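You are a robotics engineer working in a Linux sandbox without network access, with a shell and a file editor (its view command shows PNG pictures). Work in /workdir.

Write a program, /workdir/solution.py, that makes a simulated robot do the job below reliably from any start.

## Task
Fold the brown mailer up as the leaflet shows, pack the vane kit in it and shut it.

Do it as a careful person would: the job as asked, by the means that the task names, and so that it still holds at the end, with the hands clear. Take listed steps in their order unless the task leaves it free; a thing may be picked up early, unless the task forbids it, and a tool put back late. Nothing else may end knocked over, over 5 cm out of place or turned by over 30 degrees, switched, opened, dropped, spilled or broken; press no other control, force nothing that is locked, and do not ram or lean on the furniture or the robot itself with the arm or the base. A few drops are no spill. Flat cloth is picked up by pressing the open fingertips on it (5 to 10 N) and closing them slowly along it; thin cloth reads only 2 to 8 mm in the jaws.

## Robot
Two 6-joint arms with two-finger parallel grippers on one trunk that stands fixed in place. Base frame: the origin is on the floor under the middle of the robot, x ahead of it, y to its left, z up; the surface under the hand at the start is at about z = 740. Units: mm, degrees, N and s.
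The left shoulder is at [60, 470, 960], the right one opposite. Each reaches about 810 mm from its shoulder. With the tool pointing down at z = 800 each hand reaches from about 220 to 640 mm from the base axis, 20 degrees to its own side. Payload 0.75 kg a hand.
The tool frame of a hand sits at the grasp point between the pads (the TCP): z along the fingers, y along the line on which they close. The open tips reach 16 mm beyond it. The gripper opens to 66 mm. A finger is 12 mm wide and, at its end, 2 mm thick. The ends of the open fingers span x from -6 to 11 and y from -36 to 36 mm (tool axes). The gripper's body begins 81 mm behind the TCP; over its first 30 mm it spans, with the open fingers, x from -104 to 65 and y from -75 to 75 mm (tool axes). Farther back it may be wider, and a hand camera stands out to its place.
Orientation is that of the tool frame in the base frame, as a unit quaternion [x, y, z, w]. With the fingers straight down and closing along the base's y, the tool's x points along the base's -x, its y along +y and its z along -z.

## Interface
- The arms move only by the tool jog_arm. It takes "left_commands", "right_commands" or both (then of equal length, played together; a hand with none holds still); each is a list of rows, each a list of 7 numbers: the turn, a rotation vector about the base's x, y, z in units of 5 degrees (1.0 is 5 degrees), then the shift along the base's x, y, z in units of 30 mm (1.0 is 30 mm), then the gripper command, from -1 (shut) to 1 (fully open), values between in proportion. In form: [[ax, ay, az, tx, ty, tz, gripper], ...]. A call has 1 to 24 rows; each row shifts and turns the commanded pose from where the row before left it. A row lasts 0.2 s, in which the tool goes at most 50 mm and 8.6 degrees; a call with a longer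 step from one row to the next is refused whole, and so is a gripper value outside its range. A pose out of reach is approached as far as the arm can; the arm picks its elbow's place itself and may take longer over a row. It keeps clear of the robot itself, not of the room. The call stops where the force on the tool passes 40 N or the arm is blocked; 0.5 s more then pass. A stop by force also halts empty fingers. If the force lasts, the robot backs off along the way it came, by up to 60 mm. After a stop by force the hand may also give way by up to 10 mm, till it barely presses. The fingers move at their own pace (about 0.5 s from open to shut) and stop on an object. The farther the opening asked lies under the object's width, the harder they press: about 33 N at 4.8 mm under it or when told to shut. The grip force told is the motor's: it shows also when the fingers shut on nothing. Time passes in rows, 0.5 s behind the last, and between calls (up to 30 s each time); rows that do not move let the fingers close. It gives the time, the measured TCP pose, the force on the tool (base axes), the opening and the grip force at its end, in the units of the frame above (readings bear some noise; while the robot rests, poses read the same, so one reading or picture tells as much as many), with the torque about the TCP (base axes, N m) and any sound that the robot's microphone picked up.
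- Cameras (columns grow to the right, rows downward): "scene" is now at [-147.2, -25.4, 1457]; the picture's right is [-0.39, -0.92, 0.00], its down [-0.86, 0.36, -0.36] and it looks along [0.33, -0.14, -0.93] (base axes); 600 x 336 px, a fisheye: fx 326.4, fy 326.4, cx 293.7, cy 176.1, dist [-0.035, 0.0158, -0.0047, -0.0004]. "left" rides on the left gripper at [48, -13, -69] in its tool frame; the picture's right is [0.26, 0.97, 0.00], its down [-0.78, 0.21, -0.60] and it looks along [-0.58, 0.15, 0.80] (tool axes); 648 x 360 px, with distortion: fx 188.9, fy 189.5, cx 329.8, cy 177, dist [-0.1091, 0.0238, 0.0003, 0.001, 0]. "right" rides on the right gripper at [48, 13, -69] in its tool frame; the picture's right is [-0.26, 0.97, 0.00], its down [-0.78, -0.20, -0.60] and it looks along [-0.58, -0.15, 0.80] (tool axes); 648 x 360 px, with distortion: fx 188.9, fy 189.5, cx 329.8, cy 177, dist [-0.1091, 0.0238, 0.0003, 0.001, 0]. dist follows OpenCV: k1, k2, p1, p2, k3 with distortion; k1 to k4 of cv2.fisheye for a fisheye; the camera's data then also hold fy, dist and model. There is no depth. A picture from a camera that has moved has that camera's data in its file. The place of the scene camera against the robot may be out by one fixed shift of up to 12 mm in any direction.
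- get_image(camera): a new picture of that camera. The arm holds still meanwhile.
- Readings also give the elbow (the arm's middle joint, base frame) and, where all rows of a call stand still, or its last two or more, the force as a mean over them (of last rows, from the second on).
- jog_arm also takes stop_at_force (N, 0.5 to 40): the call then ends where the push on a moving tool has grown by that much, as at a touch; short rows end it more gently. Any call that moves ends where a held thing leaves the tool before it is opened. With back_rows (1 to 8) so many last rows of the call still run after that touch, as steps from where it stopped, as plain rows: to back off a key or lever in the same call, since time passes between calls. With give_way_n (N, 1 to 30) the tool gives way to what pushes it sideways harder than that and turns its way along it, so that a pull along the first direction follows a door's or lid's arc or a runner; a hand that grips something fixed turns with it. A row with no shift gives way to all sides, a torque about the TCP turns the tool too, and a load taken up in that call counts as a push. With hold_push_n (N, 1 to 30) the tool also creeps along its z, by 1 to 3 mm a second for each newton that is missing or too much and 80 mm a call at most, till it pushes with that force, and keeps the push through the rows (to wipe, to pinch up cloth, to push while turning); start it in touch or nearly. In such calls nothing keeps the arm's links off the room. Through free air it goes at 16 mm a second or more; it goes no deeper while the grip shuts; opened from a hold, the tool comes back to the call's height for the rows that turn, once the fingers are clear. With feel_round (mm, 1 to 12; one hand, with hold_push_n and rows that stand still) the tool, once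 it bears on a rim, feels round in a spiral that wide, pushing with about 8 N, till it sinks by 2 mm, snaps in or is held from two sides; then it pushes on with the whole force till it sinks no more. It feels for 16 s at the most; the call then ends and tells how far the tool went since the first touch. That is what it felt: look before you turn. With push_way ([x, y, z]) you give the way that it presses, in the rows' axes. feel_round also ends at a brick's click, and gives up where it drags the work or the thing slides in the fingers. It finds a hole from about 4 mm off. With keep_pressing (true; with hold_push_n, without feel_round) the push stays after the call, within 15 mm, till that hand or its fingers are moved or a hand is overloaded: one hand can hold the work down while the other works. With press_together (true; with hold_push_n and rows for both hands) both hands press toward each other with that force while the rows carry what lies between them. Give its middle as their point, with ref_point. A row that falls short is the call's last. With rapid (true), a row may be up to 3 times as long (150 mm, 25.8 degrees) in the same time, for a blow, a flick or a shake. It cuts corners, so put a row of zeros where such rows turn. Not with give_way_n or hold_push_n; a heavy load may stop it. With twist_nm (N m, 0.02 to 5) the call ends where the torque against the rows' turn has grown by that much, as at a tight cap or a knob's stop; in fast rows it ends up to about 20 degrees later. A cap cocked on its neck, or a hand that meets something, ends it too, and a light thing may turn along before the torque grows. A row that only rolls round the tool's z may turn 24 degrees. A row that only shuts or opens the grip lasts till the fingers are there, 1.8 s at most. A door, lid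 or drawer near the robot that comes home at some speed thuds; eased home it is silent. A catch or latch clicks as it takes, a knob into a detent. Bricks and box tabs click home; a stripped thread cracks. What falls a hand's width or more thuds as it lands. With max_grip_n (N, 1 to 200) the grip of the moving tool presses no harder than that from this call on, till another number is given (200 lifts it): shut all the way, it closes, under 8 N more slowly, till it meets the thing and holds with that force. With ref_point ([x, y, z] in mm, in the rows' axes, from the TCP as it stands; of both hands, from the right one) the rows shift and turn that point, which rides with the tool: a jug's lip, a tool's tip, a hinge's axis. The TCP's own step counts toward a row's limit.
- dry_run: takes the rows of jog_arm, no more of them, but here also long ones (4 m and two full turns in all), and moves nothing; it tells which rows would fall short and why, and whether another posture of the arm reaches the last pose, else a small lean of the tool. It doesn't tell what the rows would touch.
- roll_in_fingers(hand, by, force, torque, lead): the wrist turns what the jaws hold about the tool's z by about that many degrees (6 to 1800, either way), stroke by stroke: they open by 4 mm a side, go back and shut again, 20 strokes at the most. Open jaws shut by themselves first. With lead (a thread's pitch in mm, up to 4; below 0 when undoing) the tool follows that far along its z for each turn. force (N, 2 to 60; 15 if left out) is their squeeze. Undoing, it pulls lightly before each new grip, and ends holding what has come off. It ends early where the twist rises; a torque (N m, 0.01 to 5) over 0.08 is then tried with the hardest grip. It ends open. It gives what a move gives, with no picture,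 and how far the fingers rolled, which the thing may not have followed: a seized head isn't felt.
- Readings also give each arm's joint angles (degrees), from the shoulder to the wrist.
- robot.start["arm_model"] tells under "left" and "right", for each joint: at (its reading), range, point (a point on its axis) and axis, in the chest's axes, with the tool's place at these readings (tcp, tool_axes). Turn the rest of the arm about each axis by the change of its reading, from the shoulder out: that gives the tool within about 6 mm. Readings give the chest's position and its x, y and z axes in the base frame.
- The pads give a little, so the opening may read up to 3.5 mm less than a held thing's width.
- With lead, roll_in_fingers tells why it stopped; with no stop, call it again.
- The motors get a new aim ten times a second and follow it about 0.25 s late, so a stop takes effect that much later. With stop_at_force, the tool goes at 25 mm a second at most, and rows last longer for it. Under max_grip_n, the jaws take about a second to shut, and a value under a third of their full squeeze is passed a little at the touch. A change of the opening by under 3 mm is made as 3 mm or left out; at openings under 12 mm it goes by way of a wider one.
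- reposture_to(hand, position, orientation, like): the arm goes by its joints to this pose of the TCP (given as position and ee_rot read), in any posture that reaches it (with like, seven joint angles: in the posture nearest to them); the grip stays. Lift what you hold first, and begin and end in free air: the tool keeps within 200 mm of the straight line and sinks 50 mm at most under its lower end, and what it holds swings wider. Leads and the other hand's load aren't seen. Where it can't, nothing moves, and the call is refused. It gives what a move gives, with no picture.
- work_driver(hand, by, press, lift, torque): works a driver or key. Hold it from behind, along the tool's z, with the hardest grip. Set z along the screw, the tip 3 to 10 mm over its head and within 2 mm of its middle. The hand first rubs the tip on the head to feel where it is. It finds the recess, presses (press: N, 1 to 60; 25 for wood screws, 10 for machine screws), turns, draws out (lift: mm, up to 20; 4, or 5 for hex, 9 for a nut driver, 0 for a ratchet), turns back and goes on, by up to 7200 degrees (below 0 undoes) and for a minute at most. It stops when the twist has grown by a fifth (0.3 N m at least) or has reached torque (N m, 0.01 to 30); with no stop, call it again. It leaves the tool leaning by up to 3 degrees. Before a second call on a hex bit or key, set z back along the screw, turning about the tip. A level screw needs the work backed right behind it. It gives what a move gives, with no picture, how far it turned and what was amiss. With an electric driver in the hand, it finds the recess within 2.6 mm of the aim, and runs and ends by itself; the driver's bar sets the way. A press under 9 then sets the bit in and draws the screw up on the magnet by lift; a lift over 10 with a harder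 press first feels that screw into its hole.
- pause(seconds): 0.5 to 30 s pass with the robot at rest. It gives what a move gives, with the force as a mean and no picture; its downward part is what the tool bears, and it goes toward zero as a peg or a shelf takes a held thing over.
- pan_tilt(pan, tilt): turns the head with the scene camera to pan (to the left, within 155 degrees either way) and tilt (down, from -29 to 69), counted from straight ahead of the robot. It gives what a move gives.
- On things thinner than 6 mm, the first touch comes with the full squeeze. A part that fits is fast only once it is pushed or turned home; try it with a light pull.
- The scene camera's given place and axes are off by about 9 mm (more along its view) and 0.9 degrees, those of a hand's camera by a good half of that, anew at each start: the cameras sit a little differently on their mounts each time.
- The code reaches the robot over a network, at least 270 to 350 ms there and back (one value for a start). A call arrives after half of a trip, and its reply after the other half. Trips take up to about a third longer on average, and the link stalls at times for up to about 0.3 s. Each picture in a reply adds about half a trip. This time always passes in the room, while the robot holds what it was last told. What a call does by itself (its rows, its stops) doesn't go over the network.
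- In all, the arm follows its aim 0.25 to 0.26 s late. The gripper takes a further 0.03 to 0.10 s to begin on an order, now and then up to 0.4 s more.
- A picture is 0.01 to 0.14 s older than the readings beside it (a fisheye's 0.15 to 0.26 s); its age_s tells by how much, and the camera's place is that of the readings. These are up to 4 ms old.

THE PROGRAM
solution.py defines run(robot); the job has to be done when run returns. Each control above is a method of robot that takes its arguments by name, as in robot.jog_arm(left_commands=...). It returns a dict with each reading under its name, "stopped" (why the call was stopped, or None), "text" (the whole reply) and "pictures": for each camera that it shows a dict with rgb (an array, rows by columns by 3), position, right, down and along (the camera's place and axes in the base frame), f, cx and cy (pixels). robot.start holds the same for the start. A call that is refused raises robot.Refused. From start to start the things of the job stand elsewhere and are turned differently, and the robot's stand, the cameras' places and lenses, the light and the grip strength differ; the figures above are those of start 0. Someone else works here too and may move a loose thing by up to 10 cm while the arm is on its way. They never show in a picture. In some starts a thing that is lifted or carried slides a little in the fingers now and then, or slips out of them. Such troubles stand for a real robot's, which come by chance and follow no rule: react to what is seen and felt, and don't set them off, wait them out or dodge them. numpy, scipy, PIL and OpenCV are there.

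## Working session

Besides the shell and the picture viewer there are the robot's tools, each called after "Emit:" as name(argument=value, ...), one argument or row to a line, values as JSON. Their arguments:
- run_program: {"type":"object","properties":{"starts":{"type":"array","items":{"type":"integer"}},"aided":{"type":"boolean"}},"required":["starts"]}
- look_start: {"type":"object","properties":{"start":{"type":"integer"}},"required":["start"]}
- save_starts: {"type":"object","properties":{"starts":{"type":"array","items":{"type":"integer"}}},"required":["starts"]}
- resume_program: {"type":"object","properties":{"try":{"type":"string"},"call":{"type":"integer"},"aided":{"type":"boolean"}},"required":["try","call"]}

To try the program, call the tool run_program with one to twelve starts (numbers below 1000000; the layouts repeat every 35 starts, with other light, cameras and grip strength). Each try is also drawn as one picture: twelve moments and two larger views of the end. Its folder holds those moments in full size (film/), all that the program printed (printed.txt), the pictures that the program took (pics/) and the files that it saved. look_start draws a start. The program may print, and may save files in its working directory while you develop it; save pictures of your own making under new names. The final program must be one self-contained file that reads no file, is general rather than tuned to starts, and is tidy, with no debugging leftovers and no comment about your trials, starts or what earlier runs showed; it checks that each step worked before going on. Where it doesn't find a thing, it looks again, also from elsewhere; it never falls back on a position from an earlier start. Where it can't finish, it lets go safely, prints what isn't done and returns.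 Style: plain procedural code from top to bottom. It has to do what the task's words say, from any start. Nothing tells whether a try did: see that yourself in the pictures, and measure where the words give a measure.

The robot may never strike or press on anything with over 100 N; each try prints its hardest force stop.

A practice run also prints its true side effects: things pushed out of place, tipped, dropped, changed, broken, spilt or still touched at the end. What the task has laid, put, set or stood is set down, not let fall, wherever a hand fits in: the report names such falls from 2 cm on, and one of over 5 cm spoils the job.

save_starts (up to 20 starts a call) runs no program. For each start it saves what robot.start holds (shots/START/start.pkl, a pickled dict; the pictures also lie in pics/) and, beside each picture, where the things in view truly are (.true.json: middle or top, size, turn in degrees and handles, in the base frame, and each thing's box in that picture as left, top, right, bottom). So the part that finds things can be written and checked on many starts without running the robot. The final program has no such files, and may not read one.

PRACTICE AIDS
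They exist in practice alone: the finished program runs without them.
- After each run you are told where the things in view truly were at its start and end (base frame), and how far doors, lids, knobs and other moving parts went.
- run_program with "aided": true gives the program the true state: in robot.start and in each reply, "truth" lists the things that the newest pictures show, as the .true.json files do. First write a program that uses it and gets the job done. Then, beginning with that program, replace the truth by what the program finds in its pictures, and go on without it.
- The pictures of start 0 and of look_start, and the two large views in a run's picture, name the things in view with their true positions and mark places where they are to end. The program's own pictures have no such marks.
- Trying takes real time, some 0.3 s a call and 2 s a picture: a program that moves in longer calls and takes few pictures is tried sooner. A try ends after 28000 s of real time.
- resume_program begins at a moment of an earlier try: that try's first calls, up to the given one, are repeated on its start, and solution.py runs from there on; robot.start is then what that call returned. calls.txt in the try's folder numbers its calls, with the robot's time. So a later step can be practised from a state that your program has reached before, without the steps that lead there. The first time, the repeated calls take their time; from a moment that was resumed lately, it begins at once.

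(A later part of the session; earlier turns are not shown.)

```bash
cd /workdir && cat src/[a-j]_*.py > solution.py && python3 -m py_compile solution.py && cp solution.py final_v4.py && cp -r src src_v8 && python3 - <<'E'
import ast,re
s=open('solution.py').read(); t=ast.parse(s)
names=[n.name for n in t.body if isinstance(n,(ast.FunctionDef,ast.ClassDef))]+[x.id for n in t.body if isinstance(n,ast.Assign) for g in n.targets for x in ast.walk(g) if isinstance(x,ast.Name)]
print('unused',[n for n in names if len(re.findall(r'\b'+n+r'\b',s))<2])
print('bad words',re.findall(r'truth|pickle|open\(|start \d+|debug',s), len(s.splitlines()),max(map(len,s.splitlines())))
E
diff final_v3.py solution.py
```

```text
unused []
bad words [] 1697 131
1340c1340
<     """Gets the jaws round a side that has sprung half open. The outer finger stands it up, the other bends it in."""
---
>     """Gets the jaws round a side that is half open or not locked. The outer finger stands it up, the other bends it in."""
1348,1350c1348,1349
< def pinch_side(robot, hand):
<     """Pinches the inner wall in against the ears, low enough to make its tabs slide over the base.
<     The loosened jaws then wipe it down till the tabs stand in their slots."""
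---
> def wipe_down(robot, hand):
>     """The jaws loosen and wipe the inner wall down till its tabs stand in their slots. Then they open a little."""
1354a1354,1363
>     for grip, push in ((12, 22), (8, 16)):
>         if S['clicks'] < 2:
>             move(robot, hand, [here()], step=4, rest=2, max_grip_n=grip)
>             move(robot, hand, [here(push=-push * UP)], step=4)
>     move(robot, hand, [here(push=-4 * UP), here(grip=grip_for(15))], step=5, rest=1, max_grip_n=200)
> 
> 
> def pinch_side(robot, hand):
>     """Pinches the inner wall in against the ears, low enough to make its tabs slide over the base, and wipes it down.
>     Where the tabs do not click, the jaws take a fresh grip."""
1358c1367,1368
<         move(robot, hand, [side_pose(hand, 80.5, height - 1, 0, 9.5, 38)], step=4, rest=2)
---
>         pinch = side_pose(hand, 80.5, height - 1, 0, 9.5, 38)
>         move(robot, hand, [pinch], step=4, rest=2)
1362c1372,1373
<     for grip, push in ((12, 22), (8, 16)):
---
>     wipe_down(robot, hand)
>     for _ in range(2):
1364,1366c1375,1378
<             move(robot, hand, [here()], step=4, rest=2, max_grip_n=grip)
<             move(robot, hand, [here(push=-push * UP)], step=4)
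<     move(robot, hand, [here(push=-4 * UP), here(grip=grip_for(34))], step=5, rest=1, max_grip_n=200)
---
>             move(robot, hand, [pinch._replace(grip=grip_for(15))], step=5)
>             move(robot, hand, [pinch], rest=2)
>             wipe_down(robot, hand)
>     move(robot, hand, [goal_pose(hand)._replace(grip=grip_for(34))], rest=1)
1371c1383
<     """Rolls a side wall over its ears and pinches its inner wall in against them."""
---
>     """Rolls a side wall over its ears and pinches its inner wall in against them, unless its tabs have clicked already."""
1374c1386,1388
<     if angle(names[0]) > 78:
---
>     if angle(names[0]) < 78:
>         S['clicks'] = 0
>     if S['clicks'] >= 2:
1378d1391
<     S['clicks'] = 0
1410a1424,1428
> def fold_side(robot, hand):
>     roll_side(robot, hand)
>     seat_tabs(robot, hand)
> 
> 
1668,1669c1686
<     for hand in HANDS:
<         steps += [(f'the {hand} side wall', 6, roll_side, hand), (f'the {hand} tabs', 2, seat_tabs, hand)]
---
>     steps += [(f'the {hand} side wall', 8, fold_side, hand) for hand in HANDS]
```

Emit:
run_program(
  starts=[116,117,118,119,120,121,123,124,125,126,146,157],
)

```text
start 116: the program ran to its end; ended at 1066 s after 513 calls; force stops 0; side effects: none; picture: runs/089_start116/film.png
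truly, at the start (base frame, mm): brown mailer middle [389.0, 185.0, 741.0], turned -20.0 degrees; vane kit middle [535.0, -137.0, 753.0], turned -100.0 degrees; brown mailer inside top [391.0, 189.0, 743.0], turned -20.0 degrees; brown mailer back wall middle [417.0, 259.0, 741.0], turned to -0.0 degrees (shut 90.0, open 0.0); brown mailer front wall middle [362.0, 111.0, 741.0], turned to 0.0 degrees (shut 90.0, open 0.0); brown mailer lid middle [444.0, 332.0, 741.0], turned to -0.0 degrees (shut 90.0, open 0.0); brown mailer right front ear middle [463.0, 75.0, 741.0], turned to -0.0 degrees (shut 90.0, open 0.0); brown mailer left back ear middle [315.0, 295.0, 741.0], turned to 0.0 degrees (shut 90.0, open 0.0); brown mailer left lid wing middle [354.0, 366.0, 741.0], turned to 0.0 degrees (shut 90.0, open 0.0); brown mailer left outer wall middle [281.0, 225.0, 741.0], turned to -0.0 degrees (shut 90.0, open 0.0); brown mailer right back ear middle [517.0, 220.0, 741.0], turned to 0.0 degrees (shut 90.0, open 0.0); brown mailer right lid wing middle [534.0, 299.0, 741.0], turned to 0.0 degrees (shut 90.0, open 0.0); brown mailer tuck flap middle [469.0, 401.0, 741.0], turned to -0.0 degrees (shut 90.0, open 0.0); brown mailer left wall top middle [253.0, 235.0, 741.0], turned to 0.0 degrees (shut 90.0, open 0.0); brown mailer left front ear middle [261.0, 150.0, 741.0], turned to -0.0 degrees (shut 90.0, open 0.0); brown mailer right outer wall middle [497.0, 145.0, 741.0], turned to -0.0 degrees (shut 90.0, open 0.0)
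truly, at the end (base frame, mm): brown mailer middle [385.0, 0.0, 741.0], turned -90.0 degrees; vane kit middle [383.0, 5.0, 756.0], turned -95.0 degrees; brown mailer right wall top middle [386.0, -86.0, 795.0], turned to 86.3 degrees (shut 90.0, open 0.0); brown mailer left wall top middle [385.0, 85.0, 795.0], turned to 87.3 degrees (shut 90.0, open 0.0); brown mailer right front ear middle [356.0, -86.0, 767.0], turned to 89.4 degrees (shut 90.0, open 0.0); brown mailer left outer wall middle [385.0, 88.0, 768.0], turned to 89.5 degrees (shut 90.0, open 0.0); brown mailer right inner wall middle [386.0, -82.0, 769.0], turned to 92.9 degrees (shut 90.0, open 0.0); brown mailer right lid wing middle [386.0, -77.0, 773.0], turned to 91.1 degrees (shut 90.0, open 0.0); brown mailer left lid wing middle [386.0, 76.0, 773.0], turned to 91.5 degrees (shut 90.0, open 0.0); brown mailer lid middle [386.0, 0.0, 792.0], turned to 91.5 degrees (shut 90.0, open 0.0); brown mailer front wall middle [332.0, -1.0, 768.0], turned to 89.3 degrees (shut 90.0, open 0.0); brown mailer tuck flap middle [335.0, -1.0, 767.0], turned to 88.0 degrees (shut 90.0, open 0.0); brown mailer back wall middle [437.0, 0.0, 768.0], turned to 91.1 degrees (shut 90.0, open 0.0)
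truly, parts that move: brown mailer back wall turns from 90 (shut) to 0 (open) degrees: -0 at the start, -0.1 to 144.6 on the way, 91.1 at the end; brown mailer front wall turns from 90 (shut) to 0 (open) degrees: 0 at the start, 0 to 149.1 on the way, 89.3 at the end; brown mailer lid turns from 90 (shut) to 0 (open) degrees: -0 at the start, -40.5 to 91.5 on the way, 91.5 at the end; brown mailer right front ear turns from 90 (shut) to 0 (open) degrees: -0 at the start, -30.6 to 172 on the way, 89.4 at the end; brown mailer left back ear turns from 90 (shut) to 0 (open) degrees: 0 at the start, -23 to 172 on the way, 90.1 at the end; brown mailer left lid wing turns from 90 (shut) to 0 (open) degrees: 0 at the start, 0 to 172 on the way, 91.5 at the end; brown mailer left outer wall turns from 90 (shut) to 0 (open) degrees: -0 at the start, -0.1 to 90.5 on the way, 89.5 at the end; brown mailer right back ear turns from 90 (shut) to 0 (open) degrees: 0 at the start, -22.1 to 172 on the way, 89.5 at the end
The mailer is folded, packed and shut.

start 117: the program ran to its end; ended at 955 s after 449 calls; force stops 0; side effects: none; picture: runs/089_start117/film.png
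truly, at the start (base frame, mm): brown mailer middle [386.0, 85.0, 741.0], turned -106.0 degrees; vane kit middle [492.0, -220.0, 753.0], turned -145.0 degrees; brown mailer inside top [390.0, 84.0, 743.0], turned -106.0 degrees; brown mailer left outer wall middle [418.0, 195.0, 741.0], turned to -0.0 degrees (shut 90.0, open 0.0); brown mailer left wall top middle [426.0, 224.0, 741.0], turned to 0.0 degrees (shut 90.0, open 0.0); brown mailer left front ear middle [342.0, 210.0, 741.0], turned to -0.0 degrees (shut 90.0, open 0.0); brown mailer left inner wall middle [435.0, 252.0, 741.0], turned to 0.0 degrees (shut 90.0, open 0.0); brown mailer left back ear middle [491.0, 167.0, 741.0], turned to 0.0 degrees (shut 90.0, open 0.0); brown mailer front wall middle [311.0, 107.0, 741.0], turned to 0.0 degrees (shut 90.0, open 0.0); brown mailer back wall middle [462.0, 63.0, 741.0], turned to -0.0 degrees (shut 90.0, open 0.0); brown mailer right inner wall middle [338.0, -82.0, 741.0], turned to 0.0 degrees (shut 90.0, open 0.0); brown mailer left lid wing middle [564.0, 133.0, 741.0], turned to 0.0 degrees (shut 90.0, open 0.0); brown mailer right wall top middle [346.0, -54.0, 741.0], turned to 0.0 degrees (shut 90.0, open 0.0); brown mailer right outer wall middle [354.0, -26.0, 741.0], turned to -0.0 degrees (shut 90.0, open 0.0); brown mailer lid middle [536.0, 41.0, 741.0], turned to -0.0 degrees (shut 90.0, open 0.0); brown mailer right back ear middle [431.0, -40.0, 741.0], turned to 0.0 degrees (shut 90.0, open 0.0)
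truly, at the end (base frame, mm): brown mailer middle [385.0, -12.0, 741.0], turned -88.0 degrees; vane kit middle [388.0, -14.0, 756.0], turned -90.0 degrees; brown mailer right wall top middle [389.0, -97.0, 795.0], turned to 86.6 degrees (shut 90.0, open 0.0); brown mailer right front ear middle [359.0, -98.0, 767.0], turned to 89.4 degrees (shut 90.0, open 0.0); brown mailer right outer wall middle [389.0, -100.0, 768.0], turned to 89.5 degrees (shut 90.0, open 0.0); brown mailer right inner wall middle [389.0, -93.0, 769.0], turned to 92.6 degrees (shut 90.0, open 0.0); brown mailer right lid wing middle [389.0, -88.0, 773.0], turned to 91.7 degrees (shut 90.0, open 0.0); brown mailer left wall top middle [381.0, 73.0, 795.0], turned to 85.3 degrees (shut 90.0, open 0.0); brown mailer right back ear middle [418.0, -96.0, 766.0], turned to 89.5 degrees (shut 90.0, open 0.0); brown mailer left outer wall middle [381.0, 76.0, 768.0], turned to 89.5 degrees (shut 90.0, open 0.0); brown mailer left lid wing middle [382.0, 64.0, 773.0], turned to 91.9 degrees (shut 90.0, open 0.0); brown mailer lid middle [386.0, -12.0, 792.0], turned to 91.3 degrees (shut 90.0, open 0.0); brown mailer front wall middle [332.0, -14.0, 768.0], turned to 89.2 degrees (shut 90.0, open 0.0); brown mailer tuck flap middle [335.0, -14.0, 767.0], turned to 88.2 degrees (shut 90.0, open 0.0); brown mailer back wall middle [437.0, -10.0, 768.0], turned to 91.2 degrees (shut 90.0, open 0.0)
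truly, parts that move: brown mailer left outer wall turns from 90 (shut) to 0 (open) degrees: -0 at the start, -0.1 to 90.5 on the way, 89.5 at the end; brown mailer left wall top turns from 90 (shut) to 0 (open) degrees: 0 at the start, -0.3 to 95.1 on the way, 85.3 at the end; brown mailer left front ear turns from 90 (shut) to 0 (open) degrees: -0 at the start, -25.7 to 172 on the way, 89.4 at the end; brown mailer left inner wall turns from 90 (shut) to 0 (open) degrees: 0 at the start, 0 to 109.6 on the way, 93.9 at the end; brown mailer left back ear turns from 90 (shut) to 0 (open) degrees: 0 at the start, -25.8 to 172 on the way, 89.7 at the end; brown mailer front wall turns from 90 (shut) to 0 (open) degrees: 0 at the start, 0 to 147.2 on the way, 89.2 at the end; brown mailer back wall turns from 90 (shut) to 0 (open) degrees: -0 at the start, -0 to 145.8 on the way, 91.2 at the end; brown mailer right inner wall turns from 90 (shut) to 0 (open) degrees: 0 at the start, 0 to 107.1 on the way, 92.6 at the end
The mailer is folded, packed and shut.

start 118: the program ran to its end; ended at 983 s after 468 calls; force stops 0; side effects: none; picture: runs/089_start118/film.png
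truly, at the start (base frame, mm): brown mailer middle [274.0, 233.0, 741.0], turned -73.0 degrees; vane kit middle [347.0, -29.0, 753.0], turned -75.0 degrees; brown mailer inside top [278.0, 234.0, 743.0], turned -73.0 degrees; brown mailer right inner wall middle [325.0, 66.0, 741.0], turned to 0.0 degrees (shut 90.0, open 0.0); brown mailer right wall top middle [317.0, 94.0, 741.0], turned to 0.0 degrees (shut 90.0, open 0.0); brown mailer right front ear middle [232.0, 107.0, 741.0], turned to -0.0 degrees (shut 90.0, open 0.0); brown mailer right outer wall middle [308.0, 123.0, 741.0], turned to -0.0 degrees (shut 90.0, open 0.0); brown mailer right back ear middle [380.0, 153.0, 741.0], turned to 0.0 degrees (shut 90.0, open 0.0); brown mailer front wall middle [199.0, 210.0, 741.0], turned to 0.0 degrees (shut 90.0, open 0.0); brown mailer right lid wing middle [453.0, 187.0, 741.0], turned to 0.0 degrees (shut 90.0, open 0.0); brown mailer back wall middle [350.0, 256.0, 741.0], turned to -0.0 degrees (shut 90.0, open 0.0); brown mailer left back ear middle [317.0, 359.0, 741.0], turned to 0.0 degrees (shut 90.0, open 0.0); brown mailer left outer wall middle [241.0, 343.0, 741.0], turned to -0.0 degrees (shut 90.0, open 0.0); brown mailer left wall top middle [232.0, 372.0, 741.0], turned to 0.0 degrees (shut 90.0, open 0.0); brown mailer left inner wall middle [224.0, 400.0, 741.0], turned to 0.0 degrees (shut 90.0, open 0.0); brown mailer left lid wing middle [397.0, 371.0, 741.0], turned to 0.0 degrees (shut 90.0, open 0.0)
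truly, at the end (base frame, mm): brown mailer middle [375.0, 4.0, 741.0], turned -92.0 degrees; vane kit middle [376.0, -1.0, 756.0], turned -95.0 degrees; brown mailer left wall top middle [378.0, 89.0, 795.0], turned to 86.2 degrees (shut 90.0, open 0.0); brown mailer right wall top middle [373.0, -81.0, 795.0], turned to 87.2 degrees (shut 90.0, open 0.0); brown mailer left outer wall middle [378.0, 93.0, 768.0], turned to 89.5 degrees (shut 90.0, open 0.0); brown mailer left lid wing middle [378.0, 81.0, 773.0], turned to 89.3 degrees (shut 90.0, open 0.0); brown mailer right front ear middle [343.0, -80.0, 767.0], turned to 89.4 degrees (shut 90.0, open 0.0); brown mailer right inner wall middle [373.0, -77.0, 769.0], turned to 92.0 degrees (shut 90.0, open 0.0); brown mailer right lid wing middle [374.0, -72.0, 773.0], turned to 91.3 degrees (shut 90.0, open 0.0); brown mailer right back ear middle [402.0, -82.0, 766.0], turned to 89.5 degrees (shut 90.0, open 0.0); brown mailer lid middle [376.0, 4.0, 792.0], turned to 91.3 degrees (shut 90.0, open 0.0); brown mailer front wall middle [323.0, 6.0, 768.0], turned to 89.2 degrees (shut 90.0, open 0.0); brown mailer tuck flap middle [326.0, 5.0, 767.0], turned to 88.2 degrees (shut 90.0, open 0.0); brown mailer back wall middle [427.0, 3.0, 768.0], turned to 91.3 degrees (shut 90.0, open 0.0)
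truly, parts that move: brown mailer right inner wall turns from 90 (shut) to 0 (open) degrees: 0 at the start, 0 to 107.3 on the way, 92 at the end; brown mailer right wall top turns from 90 (shut) to 0 (open) degrees: 0 at the start, 0 to 99.1 on the way, 87.2 at the end; brown mailer right front ear turns from 90 (shut) to 0 (open) degrees: -0 at the start, -38.3 to 172 on the way, 89.4 at the end; brown mailer right outer wall turns from 90 (shut) to 0 (open) degrees: -0 at the start, -0 to 90.4 on the way, 89.5 at the end; brown mailer right back ear turns from 90 (shut) to 0 (open) degrees: 0 at the start, -22.6 to 172 on the way, 89.5 at the end; brown mailer front wall turns from 90 (shut) to 0 (open) degrees: 0 at the start, 0 to 149.3 on the way, 89.2 at the end; brown mailer right lid wing turns from 90 (shut) to 0 (open) degrees: 0 at the start, -10.4 to 172 on the way, 91.3 at the end; brown mailer back wall turns from 90 (shut) to 0 (open) degrees: -0 at the start, -0 to 145.6 on the way, 91.3 at the end
The mailer is folded, packed and shut.

start 119: the program ran to its end; ended at 1069 s after 509 calls; force stops 0; side effects: none; picture: runs/089_start119/film.png
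truly, at the start (base frame, mm): brown mailer middle [335.0, 173.0, 741.0], turned -30.0 degrees; vane kit middle [448.0, -97.0, 753.0], turned 135.0 degrees; brown mailer inside top [337.0, 177.0, 743.0], turned -30.0 degrees; brown mailer lid middle [413.0, 309.0, 741.0], turned to -0.0 degrees (shut 90.0, open 0.0); brown mailer back wall middle [374.0, 242.0, 741.0], turned to -0.0 degrees (shut 90.0, open 0.0); brown mailer left lid wing middle [330.0, 357.0, 741.0], turned to 0.0 degrees (shut 90.0, open 0.0); brown mailer right lid wing middle [497.0, 262.0, 741.0], turned to 0.0 degrees (shut 90.0, open 0.0); brown mailer tuck flap middle [450.0, 373.0, 741.0], turned to -0.0 degrees (shut 90.0, open 0.0); brown mailer left back ear middle [280.0, 294.0, 741.0], turned to 0.0 degrees (shut 90.0, open 0.0); brown mailer right back ear middle [467.0, 187.0, 741.0], turned to 0.0 degrees (shut 90.0, open 0.0); brown mailer left outer wall middle [235.0, 230.0, 741.0], turned to -0.0 degrees (shut 90.0, open 0.0); brown mailer right outer wall middle [435.0, 116.0, 741.0], turned to -0.0 degrees (shut 90.0, open 0.0); brown mailer right wall top middle [461.0, 101.0, 741.0], turned to 0.0 degrees (shut 90.0, open 0.0); brown mailer front wall middle [296.0, 105.0, 741.0], turned to 0.0 degrees (shut 90.0, open 0.0); brown mailer right inner wall middle [486.0, 86.0, 741.0], turned to 0.0 degrees (shut 90.0, open 0.0); brown mailer right front ear middle [390.0, 52.0, 741.0], turned to -0.0 degrees (shut 90.0, open 0.0)
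truly, at the end (base frame, mm): brown mailer middle [382.0, -12.0, 741.0], turned -88.0 degrees; vane kit middle [384.0, -20.0, 756.0], turned 88.0 degrees; brown mailer right wall top middle [386.0, -97.0, 795.0], turned to 88.5 degrees (shut 90.0, open 0.0); brown mailer left wall top middle [379.0, 73.0, 795.0], turned to 87.4 degrees (shut 90.0, open 0.0); brown mailer right front ear middle [356.0, -98.0, 767.0], turned to 89.4 degrees (shut 90.0, open 0.0); brown mailer right outer wall middle [386.0, -100.0, 768.0], turned to 89.5 degrees (shut 90.0, open 0.0); brown mailer right inner wall middle [386.0, -93.0, 769.0], turned to 90.8 degrees (shut 90.0, open 0.0); brown mailer left outer wall middle [379.0, 77.0, 768.0], turned to 89.5 degrees (shut 90.0, open 0.0); brown mailer left inner wall middle [379.0, 70.0, 769.0], turned to 91.8 degrees (shut 90.0, open 0.0); brown mailer left lid wing middle [380.0, 65.0, 773.0], turned to 91.1 degrees (shut 90.0, open 0.0); brown mailer lid middle [383.0, -12.0, 792.0], turned to 91.3 degrees (shut 90.0, open 0.0); brown mailer front wall middle [330.0, -14.0, 768.0], turned to 89.2 degrees (shut 90.0, open 0.0); brown mailer tuck flap middle [333.0, -14.0, 767.0], turned to 88.2 degrees (shut 90.0, open 0.0); brown mailer back wall middle [434.0, -9.0, 768.0], turned to 91.3 degrees (shut 90.0, open 0.0)
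truly, parts that move: brown mailer lid turns from 90 (shut) to 0 (open) degrees: -0 at the start, -36.1 to 91.3 on the way, 91.3 at the end; brown mailer back wall turns from 90 (shut) to 0 (open) degrees: -0 at the start, -0.1 to 145.1 on the way, 91.3 at the end; brown mailer left lid wing turns from 90 (shut) to 0 (open) degrees: 0 at the start, 0 to 172 on the way, 91.1 at the end; brown mailer right lid wing turns from 90 (shut) to 0 (open) degrees: 0 at the start, -11.1 to 172 on the way, 91.7 at the end; brown mailer tuck flap turns from 90 (shut) to 0 (open) degrees: -0 at the start, -0 to 118.7 on the way, 88.2 at the end; brown mailer left back ear turns from 90 (shut) to 0 (open) degrees: 0 at the start, -23.3 to 172 on the way, 89.5 at the end; brown mailer right back ear turns from 90 (shut) to 0 (open) degrees: 0 at the start, -22.6 to 172 on the way, 89.5 at the end; brown mailer left outer wall turns from 90 (shut) to 0 (open) degrees: -0 at the start, -0.1 to 90.5 on the way, 89.5 at the end
The mailer is folded, packed and shut.

start 120: the program ran to its end; ended at 980 s after 457 calls; force stops 0; side effects: none; picture: runs/089_start120/film.png
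truly, at the start (base frame, mm): brown mailer middle [292.0, 192.0, 741.0], turned -104.0 degrees; vane kit middle [414.0, -82.0, 753.0], turned -98.0 degrees; brown mailer inside top [296.0, 191.0, 743.0], turned -104.0 degrees; brown mailer left inner wall middle [333.0, 362.0, 741.0], turned to 0.0 degrees (shut 90.0, open 0.0); brown mailer left wall top middle [326.0, 333.0, 741.0], turned to 0.0 degrees (shut 90.0, open 0.0); brown mailer left outer wall middle [319.0, 304.0, 741.0], turned to -0.0 degrees (shut 90.0, open 0.0); brown mailer left back ear middle [393.0, 279.0, 741.0], turned to 0.0 degrees (shut 90.0, open 0.0); brown mailer left front ear middle [242.0, 315.0, 741.0], turned to -0.0 degrees (shut 90.0, open 0.0); brown mailer left lid wing middle [467.0, 249.0, 741.0], turned to 0.0 degrees (shut 90.0, open 0.0); brown mailer back wall middle [369.0, 174.0, 741.0], turned to -0.0 degrees (shut 90.0, open 0.0); brown mailer front wall middle [215.0, 211.0, 741.0], turned to 0.0 degrees (shut 90.0, open 0.0); brown mailer lid middle [444.0, 156.0, 741.0], turned to -0.0 degrees (shut 90.0, open 0.0); brown mailer right inner wall middle [251.0, 23.0, 741.0], turned to 0.0 degrees (shut 90.0, open 0.0); brown mailer right wall top middle [258.0, 52.0, 741.0], turned to 0.0 degrees (shut 90.0, open 0.0); brown mailer right outer wall middle [265.0, 81.0, 741.0], turned to -0.0 degrees (shut 90.0, open 0.0); brown mailer right back ear middle [342.0, 69.0, 741.0], turned to 0.0 degrees (shut 90.0, open 0.0)
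truly, at the end (base frame, mm): brown mailer middle [378.0, -1.0, 741.0], turned -89.0 degrees; vane kit middle [380.0, 2.0, 756.0], turned -96.0 degrees; brown mailer right wall top middle [380.0, -86.0, 795.0], turned to 86.2 degrees (shut 90.0, open 0.0); brown mailer left wall top middle [377.0, 84.0, 795.0], turned to 85.9 degrees (shut 90.0, open 0.0); brown mailer right front ear middle [350.0, -87.0, 767.0], turned to 89.4 degrees (shut 90.0, open 0.0); brown mailer left outer wall middle [377.0, 87.0, 768.0], turned to 89.5 degrees (shut 90.0, open 0.0); brown mailer right inner wall middle [380.0, -83.0, 769.0], turned to 93.0 degrees (shut 90.0, open 0.0); brown mailer right lid wing middle [380.0, -78.0, 773.0], turned to 91.0 degrees (shut 90.0, open 0.0); brown mailer left lid wing middle [378.0, 75.0, 773.0], turned to 91.6 degrees (shut 90.0, open 0.0); brown mailer right back ear middle [409.0, -86.0, 766.0], turned to 89.5 degrees (shut 90.0, open 0.0); brown mailer lid middle [379.0, -1.0, 792.0], turned to 91.5 degrees (shut 90.0, open 0.0); brown mailer front wall middle [326.0, -2.0, 768.0], turned to 89.3 degrees (shut 90.0, open 0.0); brown mailer tuck flap middle [329.0, -2.0, 767.0], turned to 88.0 degrees (shut 90.0, open 0.0); brown mailer back wall middle [430.0, 0.0, 768.0], turned to 91.1 degrees (shut 90.0, open 0.0); leaflet middle [723.0, 197.0, 873.0], turned -96.0 degrees
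truly, parts that move: brown mailer left inner wall turns from 90 (shut) to 0 (open) degrees: 0 at the start, 0 to 109.5 on the way, 93.3 at the end; brown mailer left wall top turns from 90 (shut) to 0 (open) degrees: 0 at the start, -0.3 to 94.2 on the way, 85.9 at the end; brown mailer left outer wall turns from 90 (shut) to 0 (open) degrees: -0 at the start, -0.1 to 90.5 on the way, 89.5 at the end; brown mailer left back ear turns from 90 (shut) to 0 (open) degrees: 0 at the start, -22.4 to 172 on the way, 89.7 at the end; brown mailer left front ear turns from 90 (shut) to 0 (open) degrees: -0 at the start, -23.6 to 172 on the way, 89.4 at the end; brown mailer left lid wing turns from 90 (shut) to 0 (open) degrees: 0 at the start, 0 to 172 on the way, 91.6 at the end; brown mailer back wall turns from 90 (shut) to 0 (open) degrees: -0 at the start, -0.1 to 144.8 on the way, 91.1 at the end; brown mailer front wall turns from 90 (shut) to 0 (open) degrees: 0 at the start, 0 to 146.6 on the way, 89.3 at the end
The mailer is folded, packed and shut.

start 121: the program ran to its end; ended at 1025 s after 489 calls; force stops 0; side effects: none; picture: runs/089_start121/film.png
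truly, at the start (base frame, mm): brown mailer middle [435.0, 238.0, 741.0], turned -41.0 degrees; vane kit middle [441.0, 51.0, 753.0], turned 147.0 degrees; brown mailer inside top [438.0, 241.0, 743.0], turned -41.0 degrees; brown mailer left back ear middle [405.0, 368.0, 741.0], turned to 0.0 degrees (shut 90.0, open 0.0); brown mailer left lid wing middle [466.0, 420.0, 741.0], turned to 0.0 degrees (shut 90.0, open 0.0); brown mailer left outer wall middle [349.0, 314.0, 741.0], turned to -0.0 degrees (shut 90.0, open 0.0); brown mailer left wall top middle [326.0, 333.0, 741.0], turned to 0.0 degrees (shut 90.0, open 0.0); brown mailer left inner wall middle [304.0, 353.0, 741.0], turned to 0.0 degrees (shut 90.0, open 0.0); brown mailer back wall middle [487.0, 298.0, 741.0], turned to -0.0 degrees (shut 90.0, open 0.0); brown mailer lid middle [538.0, 357.0, 741.0], turned to -0.0 degrees (shut 90.0, open 0.0); brown mailer left front ear middle [303.0, 250.0, 741.0], turned to -0.0 degrees (shut 90.0, open 0.0); brown mailer tuck flap middle [586.0, 412.0, 741.0], turned to -0.0 degrees (shut 90.0, open 0.0); brown mailer front wall middle [384.0, 179.0, 741.0], turned to 0.0 degrees (shut 90.0, open 0.0); brown mailer right front ear middle [466.0, 109.0, 741.0], turned to -0.0 degrees (shut 90.0, open 0.0); brown mailer right lid wing middle [611.0, 294.0, 741.0], turned to 0.0 degrees (shut 90.0, open 0.0); brown mailer right back ear middle [568.0, 226.0, 741.0], turned to 0.0 degrees (shut 90.0, open 0.0)
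truly, at the end (base frame, mm): brown mailer middle [385.0, -3.0, 741.0], turned -88.0 degrees; vane kit middle [388.0, -11.0, 756.0], turned 88.0 degrees; brown mailer right wall top middle [387.0, -89.0, 795.0], turned to 85.8 degrees (shut 90.0, open 0.0); brown mailer left wall top middle [382.0, 82.0, 795.0], turned to 86.2 degrees (shut 90.0, open 0.0); brown mailer right front ear middle [358.0, -89.0, 767.0], turned to 89.4 degrees (shut 90.0, open 0.0); brown mailer right outer wall middle [388.0, -92.0, 768.0], turned to 89.5 degrees (shut 90.0, open 0.0); brown mailer left outer wall middle [382.0, 85.0, 768.0], turned to 89.5 degrees (shut 90.0, open 0.0); brown mailer right inner wall middle [387.0, -85.0, 769.0], turned to 93.4 degrees (shut 90.0, open 0.0); brown mailer right lid wing middle [388.0, -78.0, 773.0], turned to 96.1 degrees (shut 90.0, open 0.0); brown mailer left lid wing middle [383.0, 73.0, 773.0], turned to 90.4 degrees (shut 90.0, open 0.0); brown mailer right back ear middle [417.0, -88.0, 766.0], turned to 89.5 degrees (shut 90.0, open 0.0); brown mailer lid middle [385.0, -3.0, 792.0], turned to 91.4 degrees (shut 90.0, open 0.0); brown mailer front wall middle [332.0, -5.0, 768.0], turned to 89.3 degrees (shut 90.0, open 0.0); brown mailer tuck flap middle [335.0, -5.0, 767.0], turned to 88.0 degrees (shut 90.0, open 0.0); brown mailer back wall middle [437.0, -2.0, 768.0], turned to 91.1 degrees (shut 90.0, open 0.0)
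truly, parts that move: brown mailer left back ear turns from 90 (shut) to 0 (open) degrees: 0 at the start, -21.6 to 172 on the way, 89.5 at the end; brown mailer left lid wing turns from 90 (shut) to 0 (open) degrees: 0 at the start, 0 to 172 on the way, 90.4 at the end; brown mailer left outer wall turns from 90 (shut) to 0 (open) degrees: -0 at the start, -0.1 to 90.5 on the way, 89.5 at the end; brown mailer left wall top turns from 90 (shut) to 0 (open) degrees: 0 at the start, -0.2 to 92.5 on the way, 86.2 at the end; brown mailer left inner wall turns from 90 (shut) to 0 (open) degrees: 0 at the start, 0 to 109.6 on the way, 93 at the end; brown mailer back wall turns from 90 (shut) to 0 (open) degrees: -0 at the start, -0.1 to 144.7 on the way, 91.1 at the end; brown mailer lid turns from 90 (shut) to 0 (open) degrees: -0 at the start, -38.5 to 91.5 on the way, 91.4 at the end; brown mailer left front ear turns from 90 (shut) to 0 (open) degrees: -0 at the start, -24.1 to 172 on the way, 89.4 at the end
The mailer is folded, packed and shut.

start 123: the program ran to its end; ended at 1268 s after 619 calls; force stops 0; side effects: none; picture: runs/089_start123/film.png
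truly, at the start (base frame, mm): brown mailer middle [258.0, 177.0, 741.0], turned -127.0 degrees; vane kit middle [347.0, -116.0, 753.0], turned 18.0 degrees; brown mailer inside top [261.0, 175.0, 743.0], turned -127.0 degrees; brown mailer right back ear middle [256.0, 44.0, 741.0], turned to 0.0 degrees (shut 90.0, open 0.0); brown mailer right lid wing middle [326.0, 6.0, 741.0], turned to 0.0 degrees (shut 90.0, open 0.0); brown mailer right outer wall middle [189.0, 85.0, 741.0], turned to -0.0 degrees (shut 90.0, open 0.0); brown mailer back wall middle [321.0, 130.0, 741.0], turned to -0.0 degrees (shut 90.0, open 0.0); brown mailer lid middle [383.0, 83.0, 741.0], turned to -0.0 degrees (shut 90.0, open 0.0); brown mailer right wall top middle [171.0, 61.0, 741.0], turned to 0.0 degrees (shut 90.0, open 0.0); brown mailer right inner wall middle [154.0, 38.0, 741.0], turned to 0.0 degrees (shut 90.0, open 0.0); brown mailer tuck flap middle [442.0, 39.0, 741.0], turned to -0.0 degrees (shut 90.0, open 0.0); brown mailer left lid wing middle [441.0, 160.0, 741.0], turned to 0.0 degrees (shut 90.0, open 0.0); brown mailer left back ear middle [385.0, 217.0, 741.0], turned to 0.0 degrees (shut 90.0, open 0.0); brown mailer front wall middle [195.0, 224.0, 741.0], turned to 0.0 degrees (shut 90.0, open 0.0); brown mailer left outer wall middle [327.0, 269.0, 741.0], turned to -0.0 degrees (shut 90.0, open 0.0); brown mailer left inner wall middle [362.0, 317.0, 741.0], turned to 0.0 degrees (shut 90.0, open 0.0)
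truly, at the end (base frame, mm): vane kit middle [369.0, -14.0, 756.0], turned -93.0 degrees; brown mailer right wall top middle [360.0, -90.0, 795.0], turned to 85.9 degrees (shut 90.0, open 0.0); brown mailer left wall top middle [372.0, 80.0, 795.0], turned to 88.0 degrees (shut 90.0, open 0.0); brown mailer right outer wall middle [360.0, -93.0, 768.0], turned to 89.5 degrees (shut 90.0, open 0.0); brown mailer right front ear middle [330.0, -88.0, 767.0], turned to 89.4 degrees (shut 90.0, open 0.0); brown mailer right inner wall middle [361.0, -86.0, 769.0], turned to 93.3 degrees (shut 90.0, open 0.0); brown mailer right lid wing middle [361.0, -81.0, 773.0], turned to 91.4 degrees (shut 90.0, open 0.0); brown mailer left outer wall middle [372.0, 83.0, 768.0], turned to 89.5 degrees (shut 90.0, open 0.0); brown mailer left lid wing middle [372.0, 72.0, 773.0], turned to 91.2 degrees (shut 90.0, open 0.0); brown mailer lid middle [367.0, -5.0, 792.0], turned to 91.3 degrees (shut 90.0, open 0.0); brown mailer front wall middle [313.0, -1.0, 768.0], turned to 89.2 degrees (shut 90.0, open 0.0); brown mailer tuck flap middle [316.0, -1.0, 767.0], turned to 88.2 degrees (shut 90.0, open 0.0); leaflet middle [653.0, 188.0, 873.0], turned -88.0 degrees; brown mailer back wall middle [418.0, -8.0, 768.0], turned to 91.2 degrees (shut 90.0, open 0.0)
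truly, parts that move: brown mailer right back ear turns from 90 (shut) to 0 (open) degrees: 0 at the start, -23.2 to 172 on the way, 89.5 at the end; brown mailer right lid wing turns from 90 (shut) to 0 (open) degrees: 0 at the start, -10.9 to 172 on the way, 91.4 at the end; brown mailer right outer wall turns from 90 (shut) to 0 (open) degrees: -0 at the start, -0 to 90.5 on the way, 89.5 at the end; brown mailer back wall turns from 90 (shut) to 0 (open) degrees: -0 at the start, -0 to 145.1 on the way, 91.2 at the end; brown mailer lid turns from 90 (shut) to 0 (open) degrees: -0 at the start, -11.5 to 91.4 on the way, 91.3 at the end; brown mailer right wall top turns from 90 (shut) to 0 (open) degrees: 0 at the start, 0 to 98.9 on the way, 85.9 at the end; brown mailer right inner wall turns from 90 (shut) to 0 (open) degrees: 0 at the start, 0 to 109.7 on the way, 93.3 at the end; brown mailer tuck flap turns from 90 (shut) to 0 (open) degrees: -0 at the start, -1.5 to 117.9 on the way, 88.2 at the end
The mailer is folded, packed and shut.

start 124: the program ran to its end; ended at 994 s after 472 calls; force stops 0; side effects: none; picture: runs/089_start124/film.png
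truly, at the start (base frame, mm): brown mailer middle [346.0, 269.0, 741.0], turned -40.0 degrees; vane kit middle [415.0, -43.0, 753.0], turned 64.0 degrees; brown mailer inside top [348.0, 272.0, 743.0], turned -40.0 degrees; brown mailer left back ear middle [314.0, 398.0, 741.0], turned to 0.0 degrees (shut 90.0, open 0.0); brown mailer left wall top middle [235.0, 362.0, 741.0], turned to 0.0 degrees (shut 90.0, open 0.0); brown mailer left outer wall middle [258.0, 343.0, 741.0], turned to -0.0 degrees (shut 90.0, open 0.0); brown mailer left inner wall middle [213.0, 381.0, 741.0], turned to 0.0 degrees (shut 90.0, open 0.0); brown mailer left lid wing middle [374.0, 451.0, 741.0], turned to 0.0 degrees (shut 90.0, open 0.0); brown mailer back wall middle [397.0, 329.0, 741.0], turned to -0.0 degrees (shut 90.0, open 0.0); brown mailer left front ear middle [213.0, 279.0, 741.0], turned to -0.0 degrees (shut 90.0, open 0.0); brown mailer lid middle [447.0, 388.0, 741.0], turned to -0.0 degrees (shut 90.0, open 0.0); brown mailer front wall middle [295.0, 209.0, 741.0], turned to 0.0 degrees (shut 90.0, open 0.0); brown mailer tuck flap middle [494.0, 444.0, 741.0], turned to -0.0 degrees (shut 90.0, open 0.0); brown mailer right back ear middle [478.0, 258.0, 741.0], turned to 0.0 degrees (shut 90.0, open 0.0); brown mailer right lid wing middle [521.0, 326.0, 741.0], turned to 0.0 degrees (shut 90.0, open 0.0); brown mailer right outer wall middle [433.0, 194.0, 741.0], turned to -0.0 degrees (shut 90.0, open 0.0)
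truly, at the end (base frame, mm): brown mailer middle [375.0, 1.0, 741.0], turned -90.0 degrees; vane kit middle [376.0, -2.0, 756.0], turned 84.0 degrees; brown mailer left wall top middle [375.0, 86.0, 795.0], turned to 86.6 degrees (shut 90.0, open 0.0); brown mailer right wall top middle [375.0, -84.0, 795.0], turned to 87.7 degrees (shut 90.0, open 0.0); brown mailer left outer wall middle [375.0, 89.0, 768.0], turned to 89.5 degrees (shut 90.0, open 0.0); brown mailer right outer wall middle [375.0, -88.0, 768.0], turned to 89.5 degrees (shut 90.0, open 0.0); brown mailer right front ear middle [345.0, -84.0, 767.0], turned to 89.4 degrees (shut 90.0, open 0.0); brown mailer left lid wing middle [376.0, 77.0, 773.0], turned to 91.6 degrees (shut 90.0, open 0.0); brown mailer right inner wall middle [375.0, -81.0, 769.0], turned to 91.5 degrees (shut 90.0, open 0.0); brown mailer right lid wing middle [375.0, -75.0, 773.0], turned to 92.2 degrees (shut 90.0, open 0.0); brown mailer right back ear middle [404.0, -84.0, 766.0], turned to 89.5 degrees (shut 90.0, open 0.0); brown mailer lid middle [375.0, 1.0, 792.0], turned to 91.3 degrees (shut 90.0, open 0.0); brown mailer front wall middle [322.0, 1.0, 768.0], turned to 89.2 degrees (shut 90.0, open 0.0); brown mailer tuck flap middle [325.0, 1.0, 767.0], turned to 88.2 degrees (shut 90.0, open 0.0); brown mailer back wall middle [427.0, 1.0, 768.0], turned to 91.3 degrees (shut 90.0, open 0.0)
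truly, parts that move: brown mailer left back ear turns from 90 (shut) to 0 (open) degrees: 0 at the start, -34.4 to 172 on the way, 90 at the end; brown mailer left wall top turns from 90 (shut) to 0 (open) degrees: 0 at the start, -0.3 to 98.7 on the way, 86.6 at the end; brown mailer left outer wall turns from 90 (shut) to 0 (open) degrees: -0 at the start, -0.1 to 90.5 on the way, 89.5 at the end; brown mailer left inner wall turns from 90 (shut) to 0 (open) degrees: 0 at the start, 0 to 109.7 on the way, 92.6 at the end; brown mailer left lid wing turns from 90 (shut) to 0 (open) degrees: 0 at the start, -1.9 to 172 on the way, 91.6 at the end; brown mailer back wall turns from 90 (shut) to 0 (open) degrees: -0 at the start, -0.1 to 148.4 on the way, 91.3 at the end; brown mailer left front ear turns from 90 (shut) to 0 (open) degrees: -0 at the start, -25 to 172 on the way, 89.4 at the end; brown mailer lid turns from 90 (shut) to 0 (open) degrees: -0 at the start, -42.3 to 91.3 on the way, 91.3 at the end
The mailer is folded, packed and shut.

start 125: the program ran to its end; ended at 987 s after 473 calls; force stops 1, the hardest at 40 N; side effects: none; picture: runs/089_start125/film.png
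truly, at the start (base frame, mm): brown mailer middle [398.0, 128.0, 741.0], turned -135.0 degrees; vane kit middle [356.0, -82.0, 753.0], turned -130.0 degrees; brown mailer inside top [401.0, 125.0, 743.0], turned -135.0 degrees; brown mailer left front ear middle [420.0, 259.0, 741.0], turned to -0.0 degrees (shut 90.0, open 0.0); brown mailer left inner wall middle [522.0, 251.0, 741.0], turned to 0.0 degrees (shut 90.0, open 0.0); brown mailer left wall top middle [501.0, 230.0, 741.0], turned to 0.0 degrees (shut 90.0, open 0.0); brown mailer left outer wall middle [480.0, 209.0, 741.0], turned to -0.0 degrees (shut 90.0, open 0.0); brown mailer front wall middle [343.0, 184.0, 741.0], turned to 0.0 degrees (shut 90.0, open 0.0); brown mailer left back ear middle [529.0, 149.0, 741.0], turned to 0.0 degrees (shut 90.0, open 0.0); brown mailer back wall middle [454.0, 72.0, 741.0], turned to -0.0 degrees (shut 90.0, open 0.0); brown mailer right inner wall middle [274.0, 6.0, 741.0], turned to 0.0 degrees (shut 90.0, open 0.0); brown mailer right wall top middle [295.0, 26.0, 741.0], turned to 0.0 degrees (shut 90.0, open 0.0); brown mailer left lid wing middle [577.0, 84.0, 741.0], turned to 0.0 degrees (shut 90.0, open 0.0); brown mailer right back ear middle [376.0, -3.0, 741.0], turned to 0.0 degrees (shut 90.0, open 0.0); brown mailer right outer wall middle [316.0, 47.0, 741.0], turned to -0.0 degrees (shut 90.0, open 0.0); brown mailer right front ear middle [267.0, 108.0, 741.0], turned to -0.0 degrees (shut 90.0, open 0.0)
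truly, at the end (base frame, mm): brown mailer middle [387.0, -4.0, 741.0], turned -90.0 degrees; vane kit middle [388.0, -1.0, 756.0], turned -101.0 degrees; brown mailer left wall top middle [387.0, 82.0, 795.0], turned to 85.3 degrees (shut 90.0, open 0.0); brown mailer right wall top middle [387.0, -89.0, 795.0], turned to 86.5 degrees (shut 90.0, open 0.0); brown mailer left outer wall middle [387.0, 85.0, 768.0], turned to 89.5 degrees (shut 90.0, open 0.0); brown mailer right front ear middle [357.0, -89.0, 767.0], turned to 89.4 degrees (shut 90.0, open 0.0); brown mailer right outer wall middle [387.0, -92.0, 768.0], turned to 89.5 degrees (shut 90.0, open 0.0); brown mailer left lid wing middle [387.0, 73.0, 773.0], turned to 91.1 degrees (shut 90.0, open 0.0); brown mailer right inner wall middle [387.0, -85.0, 769.0], turned to 92.7 degrees (shut 90.0, open 0.0); brown mailer right lid wing middle [388.0, -80.0, 773.0], turned to 91.1 degrees (shut 90.0, open 0.0); brown mailer right back ear middle [416.0, -89.0, 766.0], turned to 89.5 degrees (shut 90.0, open 0.0); brown mailer lid middle [387.0, -4.0, 792.0], turned to 91.3 degrees (shut 90.0, open 0.0); brown mailer front wall middle [334.0, -4.0, 768.0], turned to 89.2 degrees (shut 90.0, open 0.0); brown mailer tuck flap middle [337.0, -4.0, 767.0], turned to 88.2 degrees (shut 90.0, open 0.0); brown mailer back wall middle [439.0, -4.0, 768.0], turned to 91.2 degrees (shut 90.0, open 0.0)
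truly, parts that move: brown mailer left front ear turns from 90 (shut) to 0 (open) degrees: -0 at the start, -25.2 to 172 on the way, 89.4 at the end; brown mailer left inner wall turns from 90 (shut) to 0 (open) degrees: 0 at the start, 0 to 109.5 on the way, 93.9 at the end; brown mailer left wall top turns from 90 (shut) to 0 (open) degrees: 0 at the start, -0.4 to 94.9 on the way, 85.3 at the end; brown mailer left outer wall turns from 90 (shut) to 0 (open) degrees: -0 at the start, -0.1 to 90.5 on the way, 89.5 at the end; brown mailer front wall turns from 90 (shut) to 0 (open) degrees: 0 at the start, 0 to 147.2 on the way, 89.2 at the end; brown mailer left back ear turns from 90 (shut) to 0 (open) degrees: 0 at the start, -24 to 172 on the way, 90.1 at the end; brown mailer back wall turns from 90 (shut) to 0 (open) degrees: -0 at the start, -0 to 145 on the way, 91.2 at the end; brown mailer right inner wall turns from 90 (shut) to 0 (open) degrees: 0 at the start, 0 to 108.2 on the way, 92.7 at the end
The mailer is folded, packed and shut.

start 126: the program ran to its end; ended at 1003 s after 479 calls; force stops 0; side effects: none; picture: runs/089_start126/film.png
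truly, at the start (base frame, mm): brown mailer middle [342.0, 123.0, 741.0], turned -51.0 degrees; vane kit middle [236.0, -52.0, 753.0], turned -120.0 degrees; brown mailer inside top [345.0, 126.0, 743.0], turned -51.0 degrees; brown mailer right front ear middle [350.0, -9.0, 741.0], turned to -0.0 degrees (shut 90.0, open 0.0); brown mailer right inner wall middle [452.0, -12.0, 741.0], turned to 0.0 degrees (shut 90.0, open 0.0); brown mailer right wall top middle [433.0, 11.0, 741.0], turned to 0.0 degrees (shut 90.0, open 0.0); brown mailer right outer wall middle [415.0, 34.0, 741.0], turned to -0.0 degrees (shut 90.0, open 0.0); brown mailer front wall middle [281.0, 73.0, 741.0], turned to 0.0 degrees (shut 90.0, open 0.0); brown mailer left lid wing middle [404.0, 297.0, 741.0], turned to 0.0 degrees (shut 90.0, open 0.0); brown mailer tuck flap middle [521.0, 268.0, 741.0], turned to -0.0 degrees (shut 90.0, open 0.0); brown mailer left back ear middle [334.0, 256.0, 741.0], turned to 0.0 degrees (shut 90.0, open 0.0); brown mailer right back ear middle [470.0, 88.0, 741.0], turned to 0.0 degrees (shut 90.0, open 0.0); brown mailer lid middle [464.0, 222.0, 741.0], turned to -0.0 degrees (shut 90.0, open 0.0); brown mailer back wall middle [404.0, 173.0, 741.0], turned to -0.0 degrees (shut 90.0, open 0.0); brown mailer left wall top middle [251.0, 236.0, 741.0], turned to 0.0 degrees (shut 90.0, open 0.0); brown mailer left outer wall middle [270.0, 212.0, 741.0], turned to -0.0 degrees (shut 90.0, open 0.0)
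truly, at the end (base frame, mm): brown mailer middle [379.0, -10.0, 741.0], turned -90.0 degrees; vane kit middle [383.0, -10.0, 756.0], turned -97.0 degrees; brown mailer right wall top middle [379.0, -95.0, 795.0], turned to 85.9 degrees (shut 90.0, open 0.0); brown mailer left wall top middle [380.0, 75.0, 795.0], turned to 86.8 degrees (shut 90.0, open 0.0); brown mailer right outer wall middle [379.0, -99.0, 768.0], turned to 89.5 degrees (shut 90.0, open 0.0); brown mailer right front ear middle [349.0, -95.0, 767.0], turned to 89.4 degrees (shut 90.0, open 0.0); brown mailer left outer wall middle [380.0, 78.0, 768.0], turned to 89.5 degrees (shut 90.0, open 0.0); brown mailer right inner wall middle [379.0, -92.0, 769.0], turned to 93.3 degrees (shut 90.0, open 0.0); brown mailer right lid wing middle [379.0, -87.0, 773.0], turned to 91.6 degrees (shut 90.0, open 0.0); brown mailer right back ear middle [408.0, -96.0, 766.0], turned to 89.5 degrees (shut 90.0, open 0.0); brown mailer left lid wing middle [380.0, 66.0, 773.0], turned to 91.1 degrees (shut 90.0, open 0.0); brown mailer lid middle [380.0, -10.0, 792.0], turned to 91.3 degrees (shut 90.0, open 0.0); brown mailer front wall middle [326.0, -10.0, 768.0], turned to 89.2 degrees (shut 90.0, open 0.0); brown mailer tuck flap middle [329.0, -10.0, 767.0], turned to 88.2 degrees (shut 90.0, open 0.0); brown mailer back wall middle [431.0, -10.0, 768.0], turned to 91.2 degrees (shut 90.0, open 0.0)
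truly, parts that move: brown mailer right front ear turns from 90 (shut) to 0 (open) degrees: -0 at the start, -42.8 to 172 on the way, 89.4 at the end; brown mailer right inner wall turns from 90 (shut) to 0 (open) degrees: 0 at the start, 0 to 109.2 on the way, 93.3 at the end; brown mailer right wall top turns from 90 (shut) to 0 (open) degrees: 0 at the start, -0.3 to 98.5 on the way, 85.9 at the end; brown mailer right outer wall turns from 90 (shut) to 0 (open) degrees: -0 at the start, -0 to 90.4 on the way, 89.5 at the end; brown mailer front wall turns from 90 (shut) to 0 (open) degrees: 0 at the start, 0 to 152.1 on the way, 89.2 at the end; brown mailer left lid wing turns from 90 (shut) to 0 (open) degrees: 0 at the start, 0 to 172 on the way, 91.1 at the end; brown mailer tuck flap turns from 90 (shut) to 0 (open) degrees: -0 at the start, -0 to 126.6 on the way, 88.2 at the end; brown mailer left back ear turns from 90 (shut) to 0 (open) degrees: 0 at the start, -27.5 to 172 on the way, 90.1 at the end
The mailer is folded, packed and shut.

start 146: the program ran to its end; ended at 978 s after 464 calls; force stops 0; side effects: none; picture: runs/089_start146/film.png
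truly, at the start (base frame, mm): brown mailer middle [320.0, 171.0, 741.0], turned -94.0 degrees; vane kit middle [383.0, -142.0, 753.0], turned -114.0 degrees; brown mailer inside top [324.0, 171.0, 743.0], turned -94.0 degrees; brown mailer left back ear middle [405.0, 274.0, 741.0], turned to 0.0 degrees (shut 90.0, open 0.0); brown mailer left lid wing middle [484.0, 257.0, 741.0], turned to 0.0 degrees (shut 90.0, open 0.0); brown mailer left inner wall middle [332.0, 345.0, 741.0], turned to 0.0 degrees (shut 90.0, open 0.0); brown mailer left wall top middle [330.0, 316.0, 741.0], turned to 0.0 degrees (shut 90.0, open 0.0); brown mailer right inner wall middle [309.0, -3.0, 741.0], turned to 0.0 degrees (shut 90.0, open 0.0); brown mailer right wall top middle [311.0, 27.0, 741.0], turned to 0.0 degrees (shut 90.0, open 0.0); brown mailer left outer wall middle [328.0, 286.0, 741.0], turned to -0.0 degrees (shut 90.0, open 0.0); brown mailer right outer wall middle [313.0, 56.0, 741.0], turned to -0.0 degrees (shut 90.0, open 0.0); brown mailer right back ear middle [391.0, 59.0, 741.0], turned to 0.0 degrees (shut 90.0, open 0.0); brown mailer right front ear middle [236.0, 69.0, 741.0], turned to -0.0 degrees (shut 90.0, open 0.0); brown mailer right lid wing middle [471.0, 65.0, 741.0], turned to 0.0 degrees (shut 90.0, open 0.0); brown mailer lid middle [477.0, 161.0, 741.0], turned to -0.0 degrees (shut 90.0, open 0.0); brown mailer back wall middle [399.0, 166.0, 741.0], turned to -0.0 degrees (shut 90.0, open 0.0)
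truly, at the end (base frame, mm): brown mailer middle [380.0, 2.0, 741.0], turned -91.0 degrees; vane kit middle [383.0, 1.0, 756.0], turned -97.0 degrees; brown mailer left wall top middle [382.0, 87.0, 795.0], turned to 86.6 degrees (shut 90.0, open 0.0); brown mailer right wall top middle [377.0, -83.0, 795.0], turned to 86.0 degrees (shut 90.0, open 0.0); brown mailer left outer wall middle [382.0, 91.0, 768.0], turned to 89.5 degrees (shut 90.0, open 0.0); brown mailer right outer wall middle [377.0, -86.0, 768.0], turned to 89.5 degrees (shut 90.0, open 0.0); brown mailer left lid wing middle [382.0, 79.0, 773.0], turned to 91.4 degrees (shut 90.0, open 0.0); brown mailer right front ear middle [347.0, -82.0, 767.0], turned to 89.4 degrees (shut 90.0, open 0.0); brown mailer right inner wall middle [378.0, -79.0, 769.0], turned to 93.2 degrees (shut 90.0, open 0.0); brown mailer right lid wing middle [378.0, -75.0, 773.0], turned to 91.0 degrees (shut 90.0, open 0.0); brown mailer right back ear middle [407.0, -84.0, 766.0], turned to 89.5 degrees (shut 90.0, open 0.0); brown mailer lid middle [380.0, 2.0, 792.0], turned to 91.4 degrees (shut 90.0, open 0.0); brown mailer front wall middle [327.0, 3.0, 768.0], turned to 89.2 degrees (shut 90.0, open 0.0); brown mailer tuck flap middle [330.0, 3.0, 767.0], turned to 88.1 degrees (shut 90.0, open 0.0); brown mailer back wall middle [431.0, 1.0, 768.0], turned to 91.2 degrees (shut 90.0, open 0.0)
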